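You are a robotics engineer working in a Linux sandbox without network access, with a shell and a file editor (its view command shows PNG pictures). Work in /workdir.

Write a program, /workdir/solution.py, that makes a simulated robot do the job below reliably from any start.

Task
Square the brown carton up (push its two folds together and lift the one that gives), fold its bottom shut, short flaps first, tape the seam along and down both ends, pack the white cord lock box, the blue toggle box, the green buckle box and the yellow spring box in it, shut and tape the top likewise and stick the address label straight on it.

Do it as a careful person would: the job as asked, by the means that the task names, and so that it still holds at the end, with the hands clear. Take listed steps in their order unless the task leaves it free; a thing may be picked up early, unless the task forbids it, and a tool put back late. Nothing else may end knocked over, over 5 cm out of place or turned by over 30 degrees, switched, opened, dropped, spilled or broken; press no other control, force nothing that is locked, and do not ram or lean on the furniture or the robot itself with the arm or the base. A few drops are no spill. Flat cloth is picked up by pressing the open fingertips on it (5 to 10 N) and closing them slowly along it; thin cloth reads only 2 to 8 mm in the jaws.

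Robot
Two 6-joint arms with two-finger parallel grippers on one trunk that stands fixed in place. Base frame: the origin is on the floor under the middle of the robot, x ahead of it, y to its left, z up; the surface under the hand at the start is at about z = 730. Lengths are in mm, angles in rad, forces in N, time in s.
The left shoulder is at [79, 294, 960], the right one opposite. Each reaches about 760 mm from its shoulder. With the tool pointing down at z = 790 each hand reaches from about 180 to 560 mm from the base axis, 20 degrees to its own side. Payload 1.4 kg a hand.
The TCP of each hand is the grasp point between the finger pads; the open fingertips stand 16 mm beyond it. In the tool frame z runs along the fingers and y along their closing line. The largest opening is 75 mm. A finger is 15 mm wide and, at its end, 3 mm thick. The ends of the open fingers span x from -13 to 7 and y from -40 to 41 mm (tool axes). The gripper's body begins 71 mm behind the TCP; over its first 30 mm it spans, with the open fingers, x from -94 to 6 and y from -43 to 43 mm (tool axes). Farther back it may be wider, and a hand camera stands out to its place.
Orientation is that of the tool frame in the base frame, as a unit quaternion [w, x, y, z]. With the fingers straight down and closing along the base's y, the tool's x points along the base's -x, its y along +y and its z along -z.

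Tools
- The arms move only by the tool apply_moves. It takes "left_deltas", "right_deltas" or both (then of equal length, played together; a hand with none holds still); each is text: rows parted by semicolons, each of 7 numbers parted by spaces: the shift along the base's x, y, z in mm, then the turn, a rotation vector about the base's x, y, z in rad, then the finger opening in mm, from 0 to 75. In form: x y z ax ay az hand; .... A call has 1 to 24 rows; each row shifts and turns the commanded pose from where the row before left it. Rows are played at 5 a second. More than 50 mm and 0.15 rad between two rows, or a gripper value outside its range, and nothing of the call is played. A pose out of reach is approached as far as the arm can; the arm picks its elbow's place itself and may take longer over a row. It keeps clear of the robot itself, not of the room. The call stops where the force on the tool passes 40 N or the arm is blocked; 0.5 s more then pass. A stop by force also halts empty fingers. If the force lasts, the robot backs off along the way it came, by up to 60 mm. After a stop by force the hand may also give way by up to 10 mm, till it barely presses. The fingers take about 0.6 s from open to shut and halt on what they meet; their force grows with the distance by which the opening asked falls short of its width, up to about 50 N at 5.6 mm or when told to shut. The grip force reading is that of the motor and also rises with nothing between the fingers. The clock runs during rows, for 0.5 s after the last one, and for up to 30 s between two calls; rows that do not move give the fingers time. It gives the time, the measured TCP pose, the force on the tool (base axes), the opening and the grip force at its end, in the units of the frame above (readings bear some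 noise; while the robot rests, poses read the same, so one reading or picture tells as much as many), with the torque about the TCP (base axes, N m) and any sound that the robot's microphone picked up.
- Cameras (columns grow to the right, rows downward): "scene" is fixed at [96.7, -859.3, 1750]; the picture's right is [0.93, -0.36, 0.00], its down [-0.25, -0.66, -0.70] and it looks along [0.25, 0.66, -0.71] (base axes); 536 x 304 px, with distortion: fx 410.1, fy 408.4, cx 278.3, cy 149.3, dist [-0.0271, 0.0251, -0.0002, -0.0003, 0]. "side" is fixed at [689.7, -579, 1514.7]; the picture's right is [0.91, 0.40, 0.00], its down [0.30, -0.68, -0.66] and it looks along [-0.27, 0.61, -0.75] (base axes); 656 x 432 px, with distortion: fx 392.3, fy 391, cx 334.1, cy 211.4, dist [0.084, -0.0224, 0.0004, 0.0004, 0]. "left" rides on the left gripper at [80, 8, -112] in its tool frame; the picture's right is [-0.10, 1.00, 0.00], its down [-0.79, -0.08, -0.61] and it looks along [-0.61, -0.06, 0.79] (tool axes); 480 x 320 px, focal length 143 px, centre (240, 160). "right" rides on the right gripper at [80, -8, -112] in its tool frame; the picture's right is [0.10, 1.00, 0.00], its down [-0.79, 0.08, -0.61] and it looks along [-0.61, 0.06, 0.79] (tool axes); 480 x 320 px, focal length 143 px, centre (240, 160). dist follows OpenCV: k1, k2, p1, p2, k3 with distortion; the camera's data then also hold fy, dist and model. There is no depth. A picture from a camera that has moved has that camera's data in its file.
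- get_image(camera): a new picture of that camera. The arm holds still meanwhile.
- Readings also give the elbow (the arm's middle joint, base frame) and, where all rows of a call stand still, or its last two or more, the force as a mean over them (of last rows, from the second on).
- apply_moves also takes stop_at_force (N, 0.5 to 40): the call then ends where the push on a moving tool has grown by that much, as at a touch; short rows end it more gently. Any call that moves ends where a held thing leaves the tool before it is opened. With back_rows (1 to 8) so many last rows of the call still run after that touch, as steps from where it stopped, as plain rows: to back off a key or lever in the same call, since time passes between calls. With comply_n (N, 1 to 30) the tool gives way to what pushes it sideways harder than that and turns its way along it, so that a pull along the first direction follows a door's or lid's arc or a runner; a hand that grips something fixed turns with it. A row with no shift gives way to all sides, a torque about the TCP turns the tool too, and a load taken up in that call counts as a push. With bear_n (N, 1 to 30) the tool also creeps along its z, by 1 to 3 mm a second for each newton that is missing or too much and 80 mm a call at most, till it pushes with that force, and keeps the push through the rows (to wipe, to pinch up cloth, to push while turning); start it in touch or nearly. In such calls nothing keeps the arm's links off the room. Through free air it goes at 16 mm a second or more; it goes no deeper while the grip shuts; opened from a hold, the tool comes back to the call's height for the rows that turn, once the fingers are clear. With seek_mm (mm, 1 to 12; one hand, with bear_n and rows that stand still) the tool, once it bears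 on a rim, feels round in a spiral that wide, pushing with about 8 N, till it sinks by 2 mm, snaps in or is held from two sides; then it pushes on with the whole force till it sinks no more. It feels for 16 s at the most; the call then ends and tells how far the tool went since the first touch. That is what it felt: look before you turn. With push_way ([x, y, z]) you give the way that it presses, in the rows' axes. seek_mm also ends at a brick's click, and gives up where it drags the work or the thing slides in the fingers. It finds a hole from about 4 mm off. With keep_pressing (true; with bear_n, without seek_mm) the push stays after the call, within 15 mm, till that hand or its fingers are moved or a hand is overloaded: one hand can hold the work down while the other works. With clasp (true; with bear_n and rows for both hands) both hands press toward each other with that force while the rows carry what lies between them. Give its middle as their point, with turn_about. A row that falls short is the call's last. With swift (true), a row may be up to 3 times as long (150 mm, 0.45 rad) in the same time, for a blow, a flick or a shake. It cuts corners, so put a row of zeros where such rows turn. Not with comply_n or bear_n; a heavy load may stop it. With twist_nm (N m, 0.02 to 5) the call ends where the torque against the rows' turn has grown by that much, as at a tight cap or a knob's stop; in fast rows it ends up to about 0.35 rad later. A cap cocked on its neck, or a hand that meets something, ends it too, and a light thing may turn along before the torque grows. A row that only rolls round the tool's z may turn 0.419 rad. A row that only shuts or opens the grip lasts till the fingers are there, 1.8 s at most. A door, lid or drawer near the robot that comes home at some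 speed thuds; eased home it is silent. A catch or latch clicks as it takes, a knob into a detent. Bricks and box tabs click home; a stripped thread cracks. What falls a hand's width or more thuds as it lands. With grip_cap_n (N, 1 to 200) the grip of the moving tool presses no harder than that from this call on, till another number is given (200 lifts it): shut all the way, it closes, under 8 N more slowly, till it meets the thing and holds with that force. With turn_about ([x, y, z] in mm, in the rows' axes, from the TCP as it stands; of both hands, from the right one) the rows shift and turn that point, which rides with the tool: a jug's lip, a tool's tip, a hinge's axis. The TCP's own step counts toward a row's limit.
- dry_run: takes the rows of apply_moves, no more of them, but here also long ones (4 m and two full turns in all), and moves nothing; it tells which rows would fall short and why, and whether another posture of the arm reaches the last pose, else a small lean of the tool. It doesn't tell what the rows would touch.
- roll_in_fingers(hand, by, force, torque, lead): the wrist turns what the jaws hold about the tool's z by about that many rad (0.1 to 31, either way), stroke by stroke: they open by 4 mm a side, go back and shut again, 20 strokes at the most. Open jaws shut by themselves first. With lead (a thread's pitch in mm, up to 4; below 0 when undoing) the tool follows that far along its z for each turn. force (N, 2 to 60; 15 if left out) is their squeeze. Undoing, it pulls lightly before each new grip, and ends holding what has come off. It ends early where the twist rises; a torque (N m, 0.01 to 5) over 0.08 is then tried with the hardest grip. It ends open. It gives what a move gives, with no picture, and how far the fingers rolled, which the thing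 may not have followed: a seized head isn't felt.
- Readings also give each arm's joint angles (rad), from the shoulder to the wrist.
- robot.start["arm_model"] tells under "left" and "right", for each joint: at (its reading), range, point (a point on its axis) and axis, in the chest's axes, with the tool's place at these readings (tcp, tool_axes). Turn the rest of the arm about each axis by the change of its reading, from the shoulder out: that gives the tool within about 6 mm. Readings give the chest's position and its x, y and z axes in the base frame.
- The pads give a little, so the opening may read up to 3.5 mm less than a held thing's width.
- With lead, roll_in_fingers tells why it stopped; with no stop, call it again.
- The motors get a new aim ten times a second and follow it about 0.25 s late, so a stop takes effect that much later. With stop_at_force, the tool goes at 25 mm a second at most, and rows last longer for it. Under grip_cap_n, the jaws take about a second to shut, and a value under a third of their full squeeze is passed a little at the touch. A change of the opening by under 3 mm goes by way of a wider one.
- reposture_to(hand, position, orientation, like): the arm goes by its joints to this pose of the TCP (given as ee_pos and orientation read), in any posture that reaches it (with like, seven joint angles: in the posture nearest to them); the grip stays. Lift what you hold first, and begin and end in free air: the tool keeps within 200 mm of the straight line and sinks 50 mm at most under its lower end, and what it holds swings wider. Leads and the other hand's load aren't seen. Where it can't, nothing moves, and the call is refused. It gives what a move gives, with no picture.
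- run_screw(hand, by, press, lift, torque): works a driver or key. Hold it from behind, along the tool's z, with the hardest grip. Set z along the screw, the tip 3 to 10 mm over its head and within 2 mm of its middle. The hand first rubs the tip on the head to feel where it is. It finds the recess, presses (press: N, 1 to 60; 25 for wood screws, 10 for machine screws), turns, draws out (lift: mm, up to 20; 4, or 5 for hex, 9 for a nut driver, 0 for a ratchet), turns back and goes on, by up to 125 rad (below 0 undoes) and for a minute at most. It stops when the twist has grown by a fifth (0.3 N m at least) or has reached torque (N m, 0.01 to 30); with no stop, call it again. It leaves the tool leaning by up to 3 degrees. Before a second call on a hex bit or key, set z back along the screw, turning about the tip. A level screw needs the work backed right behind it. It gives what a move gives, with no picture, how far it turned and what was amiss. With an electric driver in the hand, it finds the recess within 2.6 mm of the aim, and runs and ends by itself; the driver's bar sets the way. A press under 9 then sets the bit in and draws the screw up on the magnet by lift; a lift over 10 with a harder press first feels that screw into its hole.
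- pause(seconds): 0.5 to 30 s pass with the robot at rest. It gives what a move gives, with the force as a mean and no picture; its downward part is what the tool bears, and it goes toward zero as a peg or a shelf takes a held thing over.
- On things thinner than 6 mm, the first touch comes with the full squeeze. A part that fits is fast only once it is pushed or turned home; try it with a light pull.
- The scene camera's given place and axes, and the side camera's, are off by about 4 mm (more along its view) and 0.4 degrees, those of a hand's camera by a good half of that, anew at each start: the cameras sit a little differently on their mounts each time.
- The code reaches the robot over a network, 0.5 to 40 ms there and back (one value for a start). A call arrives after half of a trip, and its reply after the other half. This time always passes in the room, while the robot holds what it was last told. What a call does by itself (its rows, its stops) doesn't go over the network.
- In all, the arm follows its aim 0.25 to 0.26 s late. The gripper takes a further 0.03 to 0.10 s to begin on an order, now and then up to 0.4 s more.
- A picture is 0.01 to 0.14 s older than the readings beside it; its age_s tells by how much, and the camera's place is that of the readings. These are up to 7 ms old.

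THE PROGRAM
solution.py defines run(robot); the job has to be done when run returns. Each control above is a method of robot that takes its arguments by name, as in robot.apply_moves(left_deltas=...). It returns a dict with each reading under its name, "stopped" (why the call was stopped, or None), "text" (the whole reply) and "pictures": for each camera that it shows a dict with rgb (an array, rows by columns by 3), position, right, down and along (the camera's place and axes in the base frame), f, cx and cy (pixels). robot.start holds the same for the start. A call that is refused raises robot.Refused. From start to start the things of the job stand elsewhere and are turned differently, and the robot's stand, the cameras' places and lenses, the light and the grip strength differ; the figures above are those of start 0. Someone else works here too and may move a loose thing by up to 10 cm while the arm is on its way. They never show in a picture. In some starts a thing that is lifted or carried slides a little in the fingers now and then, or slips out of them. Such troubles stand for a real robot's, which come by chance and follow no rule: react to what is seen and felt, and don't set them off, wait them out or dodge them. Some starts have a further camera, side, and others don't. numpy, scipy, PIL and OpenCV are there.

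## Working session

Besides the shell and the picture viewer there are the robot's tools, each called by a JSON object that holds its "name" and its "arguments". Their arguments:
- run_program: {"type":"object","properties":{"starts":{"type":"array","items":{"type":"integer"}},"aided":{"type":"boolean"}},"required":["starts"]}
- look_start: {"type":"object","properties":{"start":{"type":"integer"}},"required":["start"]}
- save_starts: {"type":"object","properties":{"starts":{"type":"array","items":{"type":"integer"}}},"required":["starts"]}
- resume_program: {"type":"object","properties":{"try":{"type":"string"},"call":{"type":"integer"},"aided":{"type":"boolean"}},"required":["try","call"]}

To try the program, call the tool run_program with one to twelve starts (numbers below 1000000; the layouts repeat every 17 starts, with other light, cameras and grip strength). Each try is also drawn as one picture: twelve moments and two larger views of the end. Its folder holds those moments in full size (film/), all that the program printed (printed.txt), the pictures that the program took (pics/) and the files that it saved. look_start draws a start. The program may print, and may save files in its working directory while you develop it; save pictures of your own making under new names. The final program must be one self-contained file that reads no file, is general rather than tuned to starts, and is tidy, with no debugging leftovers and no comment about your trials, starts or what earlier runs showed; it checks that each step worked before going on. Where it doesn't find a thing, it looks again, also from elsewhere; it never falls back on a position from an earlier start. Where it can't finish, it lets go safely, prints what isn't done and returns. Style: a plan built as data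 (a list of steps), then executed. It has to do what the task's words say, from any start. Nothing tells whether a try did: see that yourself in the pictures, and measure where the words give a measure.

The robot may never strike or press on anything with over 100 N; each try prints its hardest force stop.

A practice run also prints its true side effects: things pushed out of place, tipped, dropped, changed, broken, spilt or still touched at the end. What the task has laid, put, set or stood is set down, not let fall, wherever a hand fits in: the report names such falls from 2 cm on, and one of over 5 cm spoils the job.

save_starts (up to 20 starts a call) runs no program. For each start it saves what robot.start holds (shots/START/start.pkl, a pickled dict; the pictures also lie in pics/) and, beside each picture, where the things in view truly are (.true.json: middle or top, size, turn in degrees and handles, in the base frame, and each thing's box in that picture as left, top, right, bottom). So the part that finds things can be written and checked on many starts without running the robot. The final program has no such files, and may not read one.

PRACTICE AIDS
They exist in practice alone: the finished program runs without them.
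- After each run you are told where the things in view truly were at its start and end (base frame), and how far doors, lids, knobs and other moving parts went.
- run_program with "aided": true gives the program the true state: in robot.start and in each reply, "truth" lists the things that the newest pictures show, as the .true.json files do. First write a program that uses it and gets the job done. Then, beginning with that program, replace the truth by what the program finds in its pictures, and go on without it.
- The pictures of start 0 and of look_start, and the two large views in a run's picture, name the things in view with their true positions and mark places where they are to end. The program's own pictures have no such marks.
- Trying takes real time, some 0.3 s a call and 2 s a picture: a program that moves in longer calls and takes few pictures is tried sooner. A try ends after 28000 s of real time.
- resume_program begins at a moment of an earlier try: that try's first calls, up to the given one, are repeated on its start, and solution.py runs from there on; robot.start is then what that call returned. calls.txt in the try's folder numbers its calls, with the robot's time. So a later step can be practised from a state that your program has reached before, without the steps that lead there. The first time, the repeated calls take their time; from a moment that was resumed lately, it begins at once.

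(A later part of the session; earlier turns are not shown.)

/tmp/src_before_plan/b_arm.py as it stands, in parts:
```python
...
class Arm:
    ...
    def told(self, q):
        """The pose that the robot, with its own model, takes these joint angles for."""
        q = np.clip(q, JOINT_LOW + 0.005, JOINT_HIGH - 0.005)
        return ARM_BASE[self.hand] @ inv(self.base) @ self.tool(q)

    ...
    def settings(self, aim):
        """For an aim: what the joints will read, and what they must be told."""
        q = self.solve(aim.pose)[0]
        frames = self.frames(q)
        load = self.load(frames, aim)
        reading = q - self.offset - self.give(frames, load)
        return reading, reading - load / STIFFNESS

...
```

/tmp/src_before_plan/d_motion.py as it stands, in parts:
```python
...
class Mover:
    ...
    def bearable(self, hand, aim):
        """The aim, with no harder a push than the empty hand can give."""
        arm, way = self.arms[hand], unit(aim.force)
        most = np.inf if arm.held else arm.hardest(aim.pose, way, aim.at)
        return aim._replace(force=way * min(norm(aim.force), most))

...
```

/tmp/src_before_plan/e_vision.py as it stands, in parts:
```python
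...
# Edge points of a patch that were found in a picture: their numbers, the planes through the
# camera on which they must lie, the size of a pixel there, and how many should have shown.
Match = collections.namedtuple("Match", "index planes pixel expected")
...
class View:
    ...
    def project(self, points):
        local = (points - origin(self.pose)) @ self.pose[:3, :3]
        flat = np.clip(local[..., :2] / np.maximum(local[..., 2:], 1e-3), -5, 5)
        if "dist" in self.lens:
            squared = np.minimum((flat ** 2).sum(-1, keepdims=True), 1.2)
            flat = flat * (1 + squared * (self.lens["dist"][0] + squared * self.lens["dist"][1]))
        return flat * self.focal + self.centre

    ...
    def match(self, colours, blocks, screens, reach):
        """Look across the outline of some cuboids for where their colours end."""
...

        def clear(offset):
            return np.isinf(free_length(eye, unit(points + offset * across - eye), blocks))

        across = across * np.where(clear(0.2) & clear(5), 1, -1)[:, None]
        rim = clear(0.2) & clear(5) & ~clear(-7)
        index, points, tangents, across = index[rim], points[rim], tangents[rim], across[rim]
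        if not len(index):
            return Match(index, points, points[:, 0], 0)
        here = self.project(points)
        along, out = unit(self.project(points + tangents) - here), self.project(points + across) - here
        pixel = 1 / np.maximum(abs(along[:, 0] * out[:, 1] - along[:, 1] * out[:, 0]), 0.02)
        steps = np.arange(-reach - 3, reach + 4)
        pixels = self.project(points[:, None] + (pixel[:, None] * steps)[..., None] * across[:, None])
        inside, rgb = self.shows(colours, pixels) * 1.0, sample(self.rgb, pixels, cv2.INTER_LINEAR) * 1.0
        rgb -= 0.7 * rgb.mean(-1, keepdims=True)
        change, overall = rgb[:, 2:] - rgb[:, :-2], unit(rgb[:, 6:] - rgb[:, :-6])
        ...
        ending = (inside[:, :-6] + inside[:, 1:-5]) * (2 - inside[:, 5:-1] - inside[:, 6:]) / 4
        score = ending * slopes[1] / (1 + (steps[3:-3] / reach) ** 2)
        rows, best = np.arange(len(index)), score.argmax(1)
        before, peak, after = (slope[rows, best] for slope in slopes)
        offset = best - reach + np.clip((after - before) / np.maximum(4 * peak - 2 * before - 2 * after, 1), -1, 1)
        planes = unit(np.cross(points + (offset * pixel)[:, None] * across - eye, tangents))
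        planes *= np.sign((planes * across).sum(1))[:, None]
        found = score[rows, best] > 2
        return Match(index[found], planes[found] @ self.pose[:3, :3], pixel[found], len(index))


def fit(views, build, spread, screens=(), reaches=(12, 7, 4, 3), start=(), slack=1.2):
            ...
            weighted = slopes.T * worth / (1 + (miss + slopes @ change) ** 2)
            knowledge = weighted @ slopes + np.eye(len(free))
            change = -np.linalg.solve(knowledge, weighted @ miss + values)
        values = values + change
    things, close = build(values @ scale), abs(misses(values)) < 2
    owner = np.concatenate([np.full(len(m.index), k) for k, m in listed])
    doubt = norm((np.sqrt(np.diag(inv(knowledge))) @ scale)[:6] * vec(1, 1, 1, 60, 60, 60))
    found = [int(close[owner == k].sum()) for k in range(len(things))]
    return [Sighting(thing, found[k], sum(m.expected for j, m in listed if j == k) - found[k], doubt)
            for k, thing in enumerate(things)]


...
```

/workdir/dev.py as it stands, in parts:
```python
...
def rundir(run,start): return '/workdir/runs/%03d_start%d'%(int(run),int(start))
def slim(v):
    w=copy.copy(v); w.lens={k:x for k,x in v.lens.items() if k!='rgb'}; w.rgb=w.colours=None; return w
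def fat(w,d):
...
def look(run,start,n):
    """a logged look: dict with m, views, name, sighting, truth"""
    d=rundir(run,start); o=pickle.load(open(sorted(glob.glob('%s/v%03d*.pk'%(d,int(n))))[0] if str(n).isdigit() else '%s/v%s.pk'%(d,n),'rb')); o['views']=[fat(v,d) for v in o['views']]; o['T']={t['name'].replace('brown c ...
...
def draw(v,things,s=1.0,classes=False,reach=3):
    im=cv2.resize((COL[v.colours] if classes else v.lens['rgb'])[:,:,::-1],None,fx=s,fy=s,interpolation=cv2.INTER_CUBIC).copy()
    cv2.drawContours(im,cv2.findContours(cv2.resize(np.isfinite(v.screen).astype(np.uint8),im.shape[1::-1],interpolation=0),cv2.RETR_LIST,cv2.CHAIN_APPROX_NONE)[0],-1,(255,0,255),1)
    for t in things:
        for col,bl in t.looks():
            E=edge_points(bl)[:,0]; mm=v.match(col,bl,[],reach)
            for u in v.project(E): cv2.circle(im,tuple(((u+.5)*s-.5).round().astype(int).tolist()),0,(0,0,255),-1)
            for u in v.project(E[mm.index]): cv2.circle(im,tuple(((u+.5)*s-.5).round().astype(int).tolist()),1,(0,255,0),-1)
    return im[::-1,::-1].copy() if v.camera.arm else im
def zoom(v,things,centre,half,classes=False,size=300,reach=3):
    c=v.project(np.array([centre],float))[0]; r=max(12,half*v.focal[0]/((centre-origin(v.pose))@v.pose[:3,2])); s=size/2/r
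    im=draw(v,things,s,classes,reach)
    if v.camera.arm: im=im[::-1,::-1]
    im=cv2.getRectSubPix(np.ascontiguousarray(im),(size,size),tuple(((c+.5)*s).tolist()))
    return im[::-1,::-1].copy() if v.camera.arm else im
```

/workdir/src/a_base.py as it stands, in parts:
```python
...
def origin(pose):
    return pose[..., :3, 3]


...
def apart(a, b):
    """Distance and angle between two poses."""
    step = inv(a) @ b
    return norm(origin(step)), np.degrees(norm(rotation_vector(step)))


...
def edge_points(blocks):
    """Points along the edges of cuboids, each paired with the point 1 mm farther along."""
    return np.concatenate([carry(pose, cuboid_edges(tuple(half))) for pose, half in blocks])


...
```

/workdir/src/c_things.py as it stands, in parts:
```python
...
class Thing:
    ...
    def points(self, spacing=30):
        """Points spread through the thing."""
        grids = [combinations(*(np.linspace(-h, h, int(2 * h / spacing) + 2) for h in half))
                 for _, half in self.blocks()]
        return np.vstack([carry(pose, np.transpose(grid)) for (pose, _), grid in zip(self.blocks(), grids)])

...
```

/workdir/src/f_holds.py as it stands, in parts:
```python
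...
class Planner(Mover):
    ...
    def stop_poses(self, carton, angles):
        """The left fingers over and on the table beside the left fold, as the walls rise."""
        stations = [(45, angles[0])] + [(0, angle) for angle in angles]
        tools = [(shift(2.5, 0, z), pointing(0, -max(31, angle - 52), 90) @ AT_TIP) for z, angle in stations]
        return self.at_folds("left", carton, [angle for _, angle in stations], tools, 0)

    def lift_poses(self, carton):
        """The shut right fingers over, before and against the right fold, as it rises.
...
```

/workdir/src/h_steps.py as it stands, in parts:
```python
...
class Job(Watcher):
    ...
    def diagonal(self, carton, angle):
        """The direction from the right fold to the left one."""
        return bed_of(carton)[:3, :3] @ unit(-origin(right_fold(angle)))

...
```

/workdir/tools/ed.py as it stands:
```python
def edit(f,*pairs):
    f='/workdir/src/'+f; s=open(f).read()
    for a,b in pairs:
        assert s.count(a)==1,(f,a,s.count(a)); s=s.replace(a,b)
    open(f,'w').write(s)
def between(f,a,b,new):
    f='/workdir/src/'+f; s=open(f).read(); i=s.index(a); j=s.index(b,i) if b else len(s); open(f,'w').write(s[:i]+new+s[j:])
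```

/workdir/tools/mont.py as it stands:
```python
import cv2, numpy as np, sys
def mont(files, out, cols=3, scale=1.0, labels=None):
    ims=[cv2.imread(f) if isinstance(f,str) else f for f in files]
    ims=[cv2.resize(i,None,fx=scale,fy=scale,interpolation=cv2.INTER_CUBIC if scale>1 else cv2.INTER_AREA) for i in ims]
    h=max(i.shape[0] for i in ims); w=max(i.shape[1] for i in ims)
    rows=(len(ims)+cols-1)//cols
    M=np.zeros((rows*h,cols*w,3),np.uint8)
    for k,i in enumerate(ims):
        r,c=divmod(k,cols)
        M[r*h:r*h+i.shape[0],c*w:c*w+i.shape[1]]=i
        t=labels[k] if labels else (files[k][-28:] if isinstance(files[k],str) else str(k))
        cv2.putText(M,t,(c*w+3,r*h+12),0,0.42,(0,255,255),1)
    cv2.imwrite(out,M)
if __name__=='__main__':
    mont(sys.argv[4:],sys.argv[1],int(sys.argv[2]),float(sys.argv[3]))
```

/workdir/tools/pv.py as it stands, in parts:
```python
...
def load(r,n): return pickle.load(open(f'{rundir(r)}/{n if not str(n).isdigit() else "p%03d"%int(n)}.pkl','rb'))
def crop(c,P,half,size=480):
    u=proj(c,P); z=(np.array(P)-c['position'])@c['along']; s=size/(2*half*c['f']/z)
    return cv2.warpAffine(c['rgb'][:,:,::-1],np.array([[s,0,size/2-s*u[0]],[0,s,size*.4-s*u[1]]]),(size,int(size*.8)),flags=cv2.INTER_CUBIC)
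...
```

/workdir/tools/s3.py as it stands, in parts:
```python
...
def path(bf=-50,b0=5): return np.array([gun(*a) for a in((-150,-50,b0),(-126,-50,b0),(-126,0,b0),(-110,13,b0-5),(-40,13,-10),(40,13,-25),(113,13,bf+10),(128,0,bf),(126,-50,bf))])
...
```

```bash
cd /workdir; cat > /tmp/a.py <<'EOF'
import sys; sys.path[:0]=['/workdir','/workdir/tools']
from dev import *
for s,n,ok in ((0,106,0),(1,64,1),(4,66,0),(4,109,1),(7,62,1),(8,90,0),(8,120,0),(8,147,1),(10,80,0)):
    o=look(77,s,n); m=o['m']; c=o['sighting'].thing; A=[a for a,_ in OPENING]; L=m.stop_poses(c,A).poses; R=m.lift_poses(c).poses; out=''
    for h,pose,f in (('left',L[5],-.8*28*m.diagonal(c,7)-6*Z),('right',R[6],28*m.diagonal(c,7)+Z)):
        a=m.arms[h]; aim=m.bearable(h,Aim(pose,0,f)); r,t=a.settings(aim)
        out+=' %s fwd %.0f F %.0f d %.0f ang %.0f dq %s lim %.2f'%(h[0],np.degrees(np.arcsin(pose[0,2])),norm(aim.force),*apart(a.told(r),a.told(t)),((t-r)*100).round().astype(int),min((t-JOINT_LOW).min(),(JOINT_HIGH-t).min()))
    print(s,ok,out)
print(L[5][:3,:3].round(2))
EOF
python /tmp/a.py; grep -h blocked runs/077*/log.txt | grep '!!' | cut -c1-220 | head -3; for s in 4 7 8; do echo "-- $s"; tools/lg 77 $s 'clasp|see carton|failed|long held|TROUBLE|held' $([ $s = 7 ] && echo 105 || ([ $s = 4 ] && echo 160 || echo 195)); done
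```

```text
  !! 120 stopped in row 5 (right hand): the arm was blocked; the commanded pose is now the measured one
  !! 164 stopped in row 5 (right hand): the arm was blocked; the commanded pose is now the measured one
  !! 208 stopped in row 5 (right hand): the arm was blocked; the commanded pose is now the measured one
-- 4
#168 see carton 154/11 d0.9 lrs 438,42/90 sk1 lies err [5 2 0] 0.6 sk0
#168 clasp 380,-50/100 [30, 18]
#182 see carton 146/14 d1.2 lrs 485,-34/98 sk2 [1 -3 -3 1] err [8 3 0] 0.6 sk3
#182 clasp 410,-50/100 [30, 30]
#195 see carton 153/8 d1.2 lrs 409,-50/100 sk4 err [8 1 0] 0.2 sk3
#203 short held L[-2 7 -2][0 -5 4] R[0 -3 2][0 6 6] true 401,-48/100 sk3 [164 -2 164 -2]
#209 see carton 178/5 d0.8 lrs 408,-46/100 sk3 [92 -2 92 0] err [7 2 0] 0.3 sk3 fl[108 -2 108 -2]
#230 failed L[27 5 17][2 1 8] R[-1 0 -3][-2 -1 -1] true 401,-45/103 sk3 [100 -1 100 55]
#231 TROUBLE fold the far bottom flap: the long flap does not fold
#240 see carton 189/2 d0.9 lrs 395,-45/107 sk3 [92 -4 92 30] err [7 1 0] 0.3 sk3 fl[100 -1 99 29]
#240 TROUBLE fold the far bottom flap: no room for the hands
-- 7
#120 see carton 182/14 d0.8 lrs 413,47/92 sk0 [-1 0 -1 -3] lies err [-5 1 0] 0.1 sk0
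#120 clasp 410,-5/100 [30, 27]
#134 see carton 226/17 d1.2 lrs 474,1/97 sk1 [-2 -3 0 -2] err [-3 1 0] -0.4 sk1
#134 clasp 410,-5/100 [30, 30]
#147 see carton 191/10 d1.1 lrs 411,-5/100 sk3 err [-3 1 0] -0.1 sk1
#155 short held L[-2 4 -2][1 -6 4] R[-1 -6 1][-1 5 5] true 414,-6/100 sk2 [164 0 164 nan]
#161 see carton 214/11 d0.8 lrs 411,-5/100 sk2 [92 -2 92 0] err [-3 1 0] -0.0 sk2 fl[100 0 100 0]
#183 failed L[35 10 19][3 3 13] R[-4 0 -2][-1 -1 1] true 410,-4/104 sk2 [100 0 100 38]
#184 TROUBLE fold the far bottom flap: the long flap does not fold
#193 see carton 252/26 d0.9 lrs 395,-2/111 sk3 [92 -1 92 19] err [-2 2 0] 0.0 sk3 fl[100 0 100 19]
#193 TROUBLE fold the far bottom flap: no room for the hands
#201 see carton 249/25 d0.9 lrs 394,-2/112 sk3 [92 -1 92 20] err [-3 2 0] 0.0 sk3 fl[100 0 100 19]
#216 long held L[7 6 -1][1 -1 10] R[1 4 3][-1 0 1] true 404,2/112 sk3 [99 0 100 91]
#223 see carton 155/15 d0.8 lrs 398,-4/111 sk2 [90 -5 90 54] err [-3 2 0] -0.7 sk3 fl[99 0 100 53]
#239 long held L[-2 1 -2][-1 0 -1] R[-14 -4 -2][0 0 11] true 398,-6/112 sk3 [99 90 100 53]
#246 see carton 150/11 d0.8 lrs 402,-1/112 sk3 [90 52 90 54] err [-4 1 0] -0.0 sk3 fl[99 53 100 53]
#289 held right 72/84 d1.0 lrs 479,-197/101 err [-6 -1 0] 2.9 tilt 91
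#289 TROUBLE tape the bottom from one end: the gun has slid in the fingers
-- 8
#204 see carton 192/20 d0.8 lrs 390,16/83 sk1 lies err [6 1 0] 0.5 sk0
#204 clasp 410,-50/85 [19, 25]
#218 see carton 148/8 d1.2 lrs 475,-63/76 sk-2 [-2 -1 -5 0] err [8 1 0] -0.3 sk-1
#218 clasp 410,-5/100 [30, 30]
#231 see carton 158/2 d0.9 lrs 413,-5/101 sk2 err [9 1 0] -0.0 sk2
#239 short held L[-2 6 0][2 -4 5] R[-1 -7 1][0 4 4] true 403,-7/101 sk2 [164 0 164 nan]
#245 see carton 209/3 d0.8 lrs 411,-5/101 sk2 [92 -1 92 0] err [8 1 0] 0.1 sk2 fl[100 0 100 0]
#267 failed L[36 11 22][3 4 14] R[-2 1 0][0 0 0] true 401,-5/104 sk3 [100 0 100 38]
#268 TROUBLE fold the far bottom flap: the long flap does not fold[ WARN:0@0.376] global loadsave.cpp:275 findDecoder imread_('/workdir/runs/077_start0/pics/104_left.png'): can't open/read file: check file path/integrity
Traceback (most recent call last):
  File "/tmp/a.py", line 4, in <module>
    o=look(77,s,n); m=o['m']; c=o['sighting'].thing; A=[a for a,_ in OPENING]; L=m.stop_poses(c,A).poses; R=m.lift_poses(c).poses; out=''
  File "/workdir/dev.py", line 44, in look
    d=rundir(run,start); o=pickle.load(open(sorted(glob.glob('%s/v%03d*.pk'%(d,int(n))))[0] if str(n).isdigit() else '%s/v%s.pk'%(d,n),'rb')); o['views']=[fat(v,d) for v in o['views']]; o['T']={t['name'].replace('brown carton ',''):t for t in o['truth']}; return o
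                                                                                                                                                           ~~~^^^^^
  File "/workdir/dev.py", line 38, in fat
    w.lens['rgb']=cv2.imread('%s/pics/%s.png'%(d,w.file))[:,:,::-1].copy(); w.rgb=cv2.GaussianBlur(w.lens['rgb'],(0,0),.7); w.colours=w.sort_colours(); return w
                  ~~~~~~~~~~~~~~~~~~~~~~~~~~~~~~~~~~~~~~~^^^^^^^^^^
TypeError: 'NoneType' object is not subscriptable
```

```bash
cd /workdir; for s in 0 1 7; do ls runs/077_start$s/pics | grep png | tr '\n' ' ' | sed 's/_\(.\)[a-z]*.png/\1/g'; echo; done; python - <<'EOF'
s=open('dev.py').read()
s=s.replace("w.rgb=w.colours=None; return w","w.rgb=w.colours=None; w.png=cv2.imencode('.png',np.ascontiguousarray(v.lens['rgb'],np.uint8))[1]; return w")
s=s.replace("    w.lens['rgb']=cv2.imread('%s/pics/%s.png'%(d,w.file))[:,:,::-1].copy();","    if not hasattr(w,'png') and not os.path.exists('%s/pics/%s.png'%(d,w.file)): return w\n    w.lens['rgb']=cv2.imdecode(w.png,1) if hasattr(w,'png') else cv2.imread('%s/pics/%s.png'%(d,w.file))[:,:,::-1].copy();")
open('dev.py','w').write(s)
EOF
python /tmp/a.py
```

```text
000l 000r 000s 000s 008l 009r 014l 015r 020l 021r 022s 030l 031r 037l 038r 048l 049r 056l 057r 058s 062l 063r 064s 080l 081r 082s 085l 086r 087s 101l 102r 103s 109l 110r 111s 118l 119r 120s 124l 125r 126s 133s 135s 138s 140s 150l 151r 152s 156l 157r 158s 164l 165r 166s 170l 171r 172s 179s 181s 183s 186s 196l 197r 198s 202l 203r 204s 210l 211r 212s 216l 217r 218s 225s 227s 229s 231s 
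000l 000r 000s 000s 007l 008r 013l 014r 019l 020r 021s 029l 030r 035l 036r 043l 044r 051l 052r 053s 060l 061r 062s 069l 070r 071s 076l 077r 078s 082s 085s 087s 089s 091s 093s 096s 098s 100s 102s 109l 110r 111s 115l 116r 117s 123s 130s 135l 136r 137s 142l 143r 144s 149l 150r 151s 156l 157r 158s 163l 164r 165s 169l 170r 171s 175s 178l 179r 180s 186l 187r 188s 205s 210l 211r 212s 219l 220r 221s 226l 227r 228s 232l 233r 234s 245s 249l 250r 251s 254l 255r 256s 262l 263r 264s 267l 268r 269s 283l 284r 285s 289l 290r 291s 300l 301s 304l 305s 306r 322s 330s 340l 341s 342r 346l 347r 348s 353l 354r 355s 361l 362r 363s 368l 369r 370s 374l 375r 376s 379l 380r 381s 384l 385r 386s 392l 393r 394s 397l 398r 399s 411l 412s 415l 416s 417r 433s 441s 450l 451s 454l 455r 456s 459l 460r 461s 464l 465r 466s 469l 470r 471s 
000l 000r 000s 000s 007l 008r 013l 014r 019l 020r 021s 027l 028r 036l 037r 043l 044r 049l 050r 051s 058l 059r 060s 067l 068r 069s 074l 075r 076s 083s 085s 087s 089s 091s 094s 096s 098s 100s 103s 110l 111r 112s 116l 117r 118s 127s 134s 138l 139r 140s 146l 147r 148s 154l 155r 156s 161l 162r 163s 168l 169r 170s 174l 175r 176s 180s 183l 184r 185s 191l 192r 193s 210s 218l 219r 220s 226l 227r 228s 232l 233r 234s 245s 249l 250r 251s 256l 257r 258s 269s 273l 274r 275s 278l 279r 280s 294l 295r 296s 300l 301r 302s 312l 313s 316l 317s 318r 
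0 0  l fwd 1 F 23 d 79 ang 18 dq [  9   1  -2 -12 -28   7] lim 0.66 r fwd 20 F 28 d 143 ang 34 dq [ 11  -2  -4 -18 -49  12] lim 0.78
1 1  l fwd 0 F 23 d 84 ang 18 dq [ 10   2   0  -6 -30   7] lim 0.59 r fwd 20 F 21 d 123 ang 26 dq [ 10  -2  -3 -16 -36   9] lim 1.18
4 0  l fwd 17 F 23 d 87 ang 20 dq [ 10   1  -2  -9 -29   7] lim 0.70 r fwd 10 F 28 d 144 ang 31 dq [ 13  -1  -2 -13 -50  12] lim 1.05
4 1  l fwd 17 F 23 d 86 ang 20 dq [ 10   1  -2  -9 -29   7] lim 0.70 r fwd 10 F 28 d 143 ang 31 dq [ 13  -1  -3 -14 -50  12] lim 1.07
7 1  l fwd 1 F 23 d 80 ang 18 dq [  9   1  -2 -12 -28   7] lim 0.63 r fwd 0 F 28 d 141 ang 31 dq [ 12  -1  -2 -13 -50  12] lim 0.95
8 0  l fwd -4 F 23 d 81 ang 17 dq [ 10   1  -1 -10 -28   7] lim 0.62 r fwd -1 F 28 d 131 ang 31 dq [ 10  -2  -4 -18 -49  12] lim 0.98
8 0  l fwd -4 F 23 d 81 ang 17 dq [ 10   1  -1  -9 -29   7] lim 0.62 r fwd -1 F 28 d 132 ang 31 dq [ 10  -2  -4 -19 -49  12] lim 0.98
8 1  l fwd -4 F 23 d 81 ang 17 dq [ 10   1  -1  -9 -29   7] lim 0.61 r fwd -1 F 28 d 134 ang 32 dq [  9  -2  -4 -21 -49  12] lim 0.98
10 0  l fwd 13 F 23 d 115 ang 21 dq [ 14   2   0  -6 -30   7] lim 0.69 r fwd 18 F 28 d 155 ang 33 dq [ 14  -1  -2 -12 -50  12] lim 1.15
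[[-0.9  0.3  0.2]
 [ 0.1  0.8 -0.6]
 [-0.3 -0.5 -0.8]]
```

```bash
cd /workdir; cat >> dev.py <<'EOF'
def picfile(d,n):
    """the runner's file of the picture taken by call n"""
    calls=[int(l.split()[0]) for l in open(d+'/calls.txt') if 'get_image' in l]; F=sorted((f for f in glob.glob(d+'/pics/*.png') if not os.path.basename(f).startswith('000')),key=lambda f:int(os.path.basename(f).split('_')[0]))
    return F[calls.index(n)-len(calls)]
EOF
sed -i "s|if not hasattr(w,'png') and not os.path.exists.*|pass|; s|cv2.imread('%s/pics/%s.png'%(d,w.file))|cv2.imread(picfile(d,int(w.file[:3])))|" dev.py
cat > tools/pc.py <<'EOF'
"""pc.py half run:start:call:x,y,z ... -> crops of the runner's pictures"""
import sys,json; sys.path[:0]=['/workdir','/workdir/tools']
from dev import *
from pv import crop
from mont import mont
ims=[]; L=[]; last=[None]*4
for a in sys.argv[2:]:
    p=a.split(':'); p=[x or l for x,l in zip(p+['']*4,last)]; last=p
    f=picfile(rundir(*p[:2]),int(p[2])); c=json.load(open(f[:-3]+'json')); c['rgb']=cv2.imread(f)[:,:,::-1].copy()
    ims.append(crop(c,[float(v) for v in p[3].split(',')],float(sys.argv[1]),400)); L.append(':'.join(p[1:3]))
mont(ims,'/workdir/v/m.png',3 if len(ims)!=4 else 2,1.0,L)
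EOF
python tools/pc.py 210 77:7:184:420,0,960 :8:268 :4:231 :1:180 :7:217 :7:240
```

```text
(no output)
```

View /workdir/v/m.png

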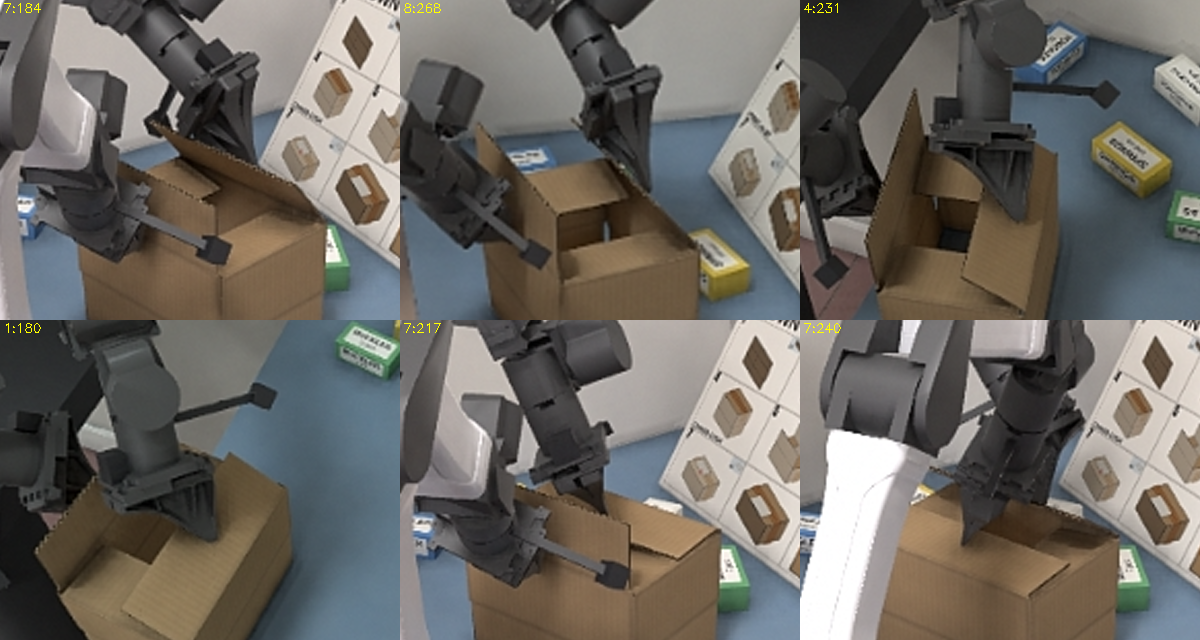

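```bash
cd /workdir; cat > tools/lv.py <<'EOF'
"""lv.py half [c] run:start:look ... -> the views of logged looks with the fitted outline"""
import sys; sys.path[:0]=['/workdir','/workdir/tools']
from dev import *
from mont import mont
ims=[]; L=[]; last=[None]*3; C='c' in sys.argv
for a in sys.argv[2+C:]:
    p=a.split(':'); cams=(p+['lrs'])[3]; p=[x or l for x,l in zip(p,last)]; last=p
    o=look(*p); t=getattr(o['sighting'],'thing',None) or o['m'].things['carton']
    for v in o['views']:
        if v.file[4] in cams:
            for c in range(1+C): ims.append(zoom(v,[t],origin(t.pose),float(sys.argv[1]),c,330)[:,:,::-1].copy()); L.append(p[1]+':'+v.file)
mont(ims,'/workdir/v/m.png',4,1.0,L)
EOF
grep -n "def mont" -A8 tools/mont.py | grep -n "::-1"; python tools/lv.py 190 c 77:1:223guns ::351guns:lr :7:289righ:lr
```

```text
(no output)
```

View /workdir/v/m.png

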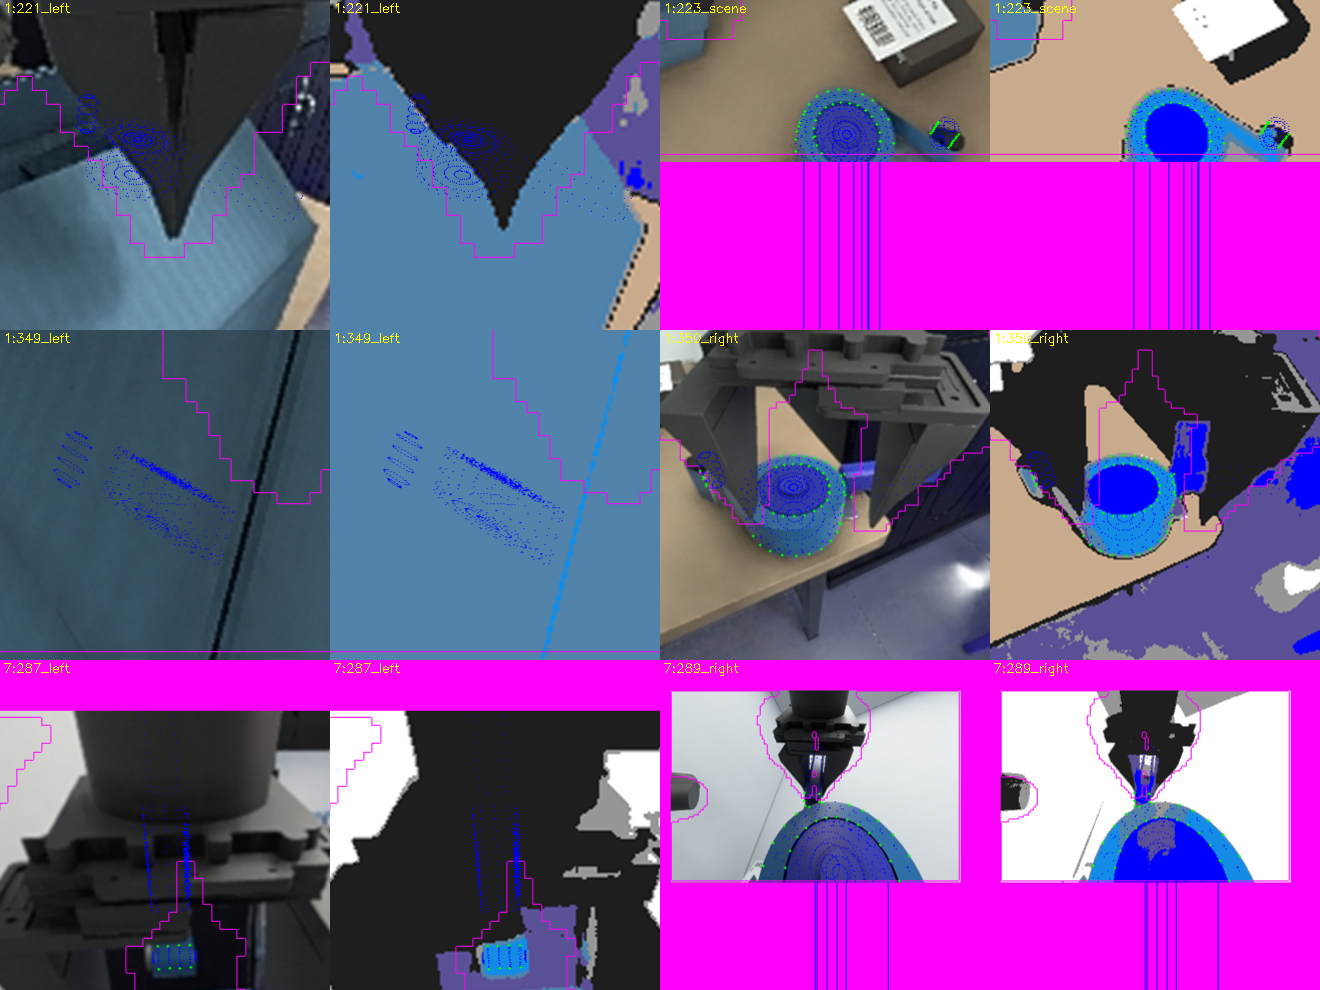

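```bash
cd /workdir; sed -i 's/c,330)\[:,:,::-1\].copy())/c,330))/' tools/lv.py; python - <<'EOF'
s=open('dev.py').read()
s=s.replace("            for u in v.project(E): cv2.circle(im,tuple(((u+.5)*s-.5).round().astype(int).tolist()),0,(0,0,255),-1)\n","            for u in v.project(E[getattr(v,'rim',slice(None))]): cv2.circle(im,tuple(((u+.5)*s-.5).round().astype(int).tolist()),1,(0,0,255),-1)\n")
s=s.replace("E=edge_points(bl)[:,0]; mm=v.match(col,bl,[],reach)","E=edge_points(bl)[:,0]; mm=v.match(col,bl,getattr(v,'scr',[]),reach); v.rim=mm.expected")
s=s.replace("    im=cv2.getRectSubPix(","    im[[0,-1]]=im[:,[0,-1]]=0; im=cv2.getRectSubPix(")
open('dev.py','w').write(s)
import sys; sys.path[:0]=['/workdir/tools']
from ed import *
edit('e_vision.py',('return Match(index, points, points[:, 0], 0)','return Match(index, points, points[:, 0], index)'),('pixel[found], len(index))','pixel[found], index)'),('sum(m.expected for j','sum(len(m.expected) for j'),('and how many should have shown.','and all that should have shown.'))
EOF
sed -i "s/        if v.file\[4\] in cams:/        v.scr=o['m'].screens((o['name'],'feeder'*(o['name']=='label')))\n        if v.file[4] in cams:/" tools/lv.py
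python tools/lv.py 170 77:1:117guns:ls ::236guns:lr ::241gunc:r ::263gunc:r ::364guns:lr
```

```text
Traceback (most recent call last):
  File "/workdir/tools/lv.py", line 8, in <module>
    o=look(*p); t=getattr(o['sighting'],'thing',None) or o['m'].things['carton']
  File "/workdir/dev.py", line 45, in look
    d=rundir(run,start); o=pickle.load(open(sorted(glob.glob('%s/v%03d*.pk'%(d,int(n))))[0] if str(n).isdigit() else '%s/v%s.pk'%(d,n),'rb')); o['views']=[fat(v,d) for v in o['views']]; o['T']={t['name'].replace('brown carton ',''):t for t in o['truth']}; return o
                                       ~~~~^^^^^^^^^^^^^^^^^^^^^^^^^^^^^^^^^^^^^^^^^^^^^^^^^^^^^^^^^^^^^^^^^^^^^^^^^^^^^^^^^^^^^^^^^^^^^^^^^
FileNotFoundError: [Errno 2] No such file or directory: '/workdir/runs/077_start1/v117guns.pk'
```

View /workdir/v/m.png

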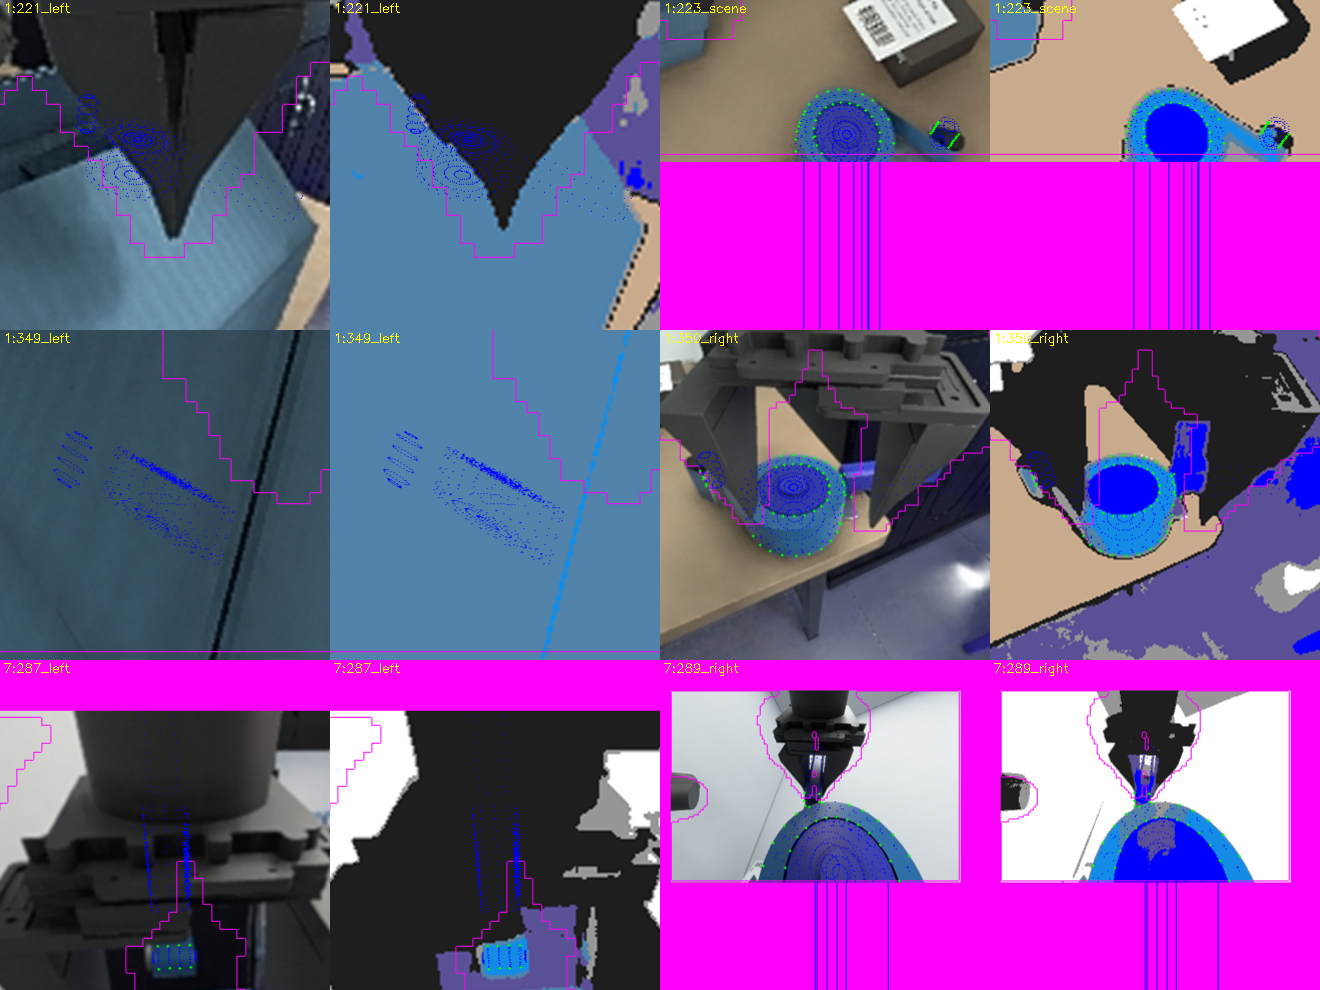

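```bash
cd /workdir; rm v/m.png; python tools/lv.py 170 77:1:117gunc:ls ::236guns:lr ::241gunc:r ::263gunc:r ::364guns:lr
```

```text
(no output)
```

View /workdir/v/m.png

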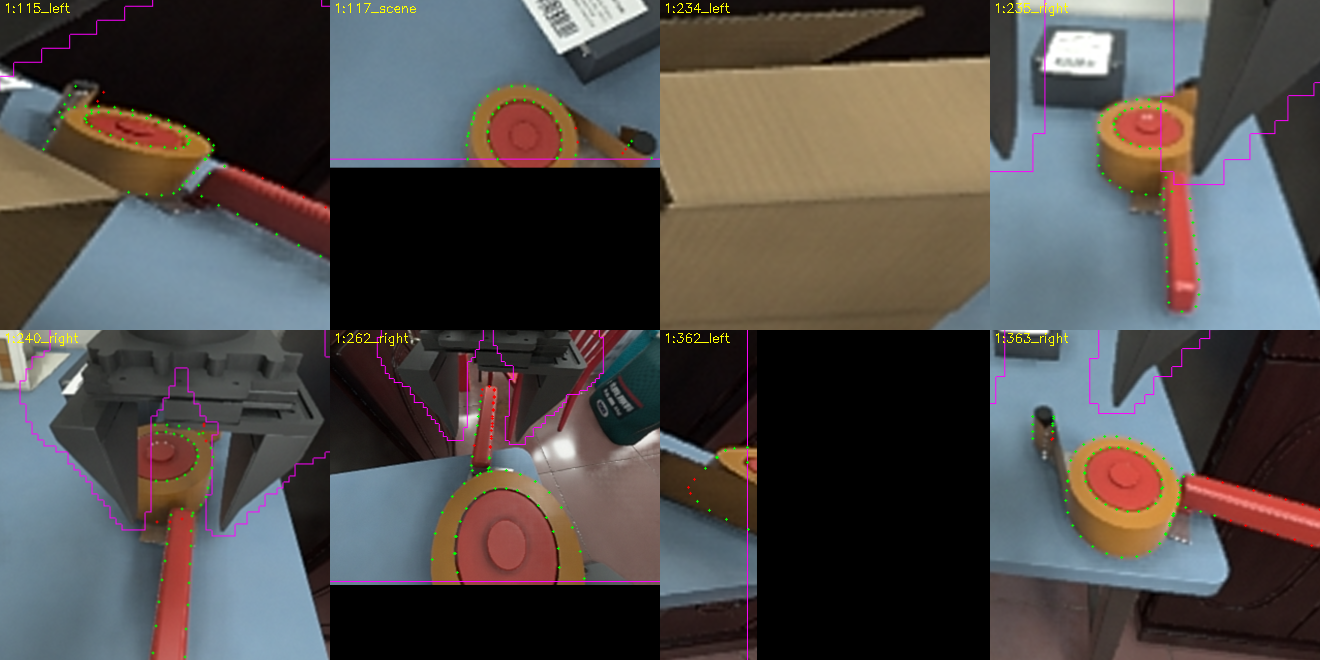

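```bash
cd /workdir; rm v/m.png; python tools/lv.py 220 77:1:164carc ::277carc:l ::386carc:ls ::420cars:l ::425cart:r
```

```text
(no output)
```

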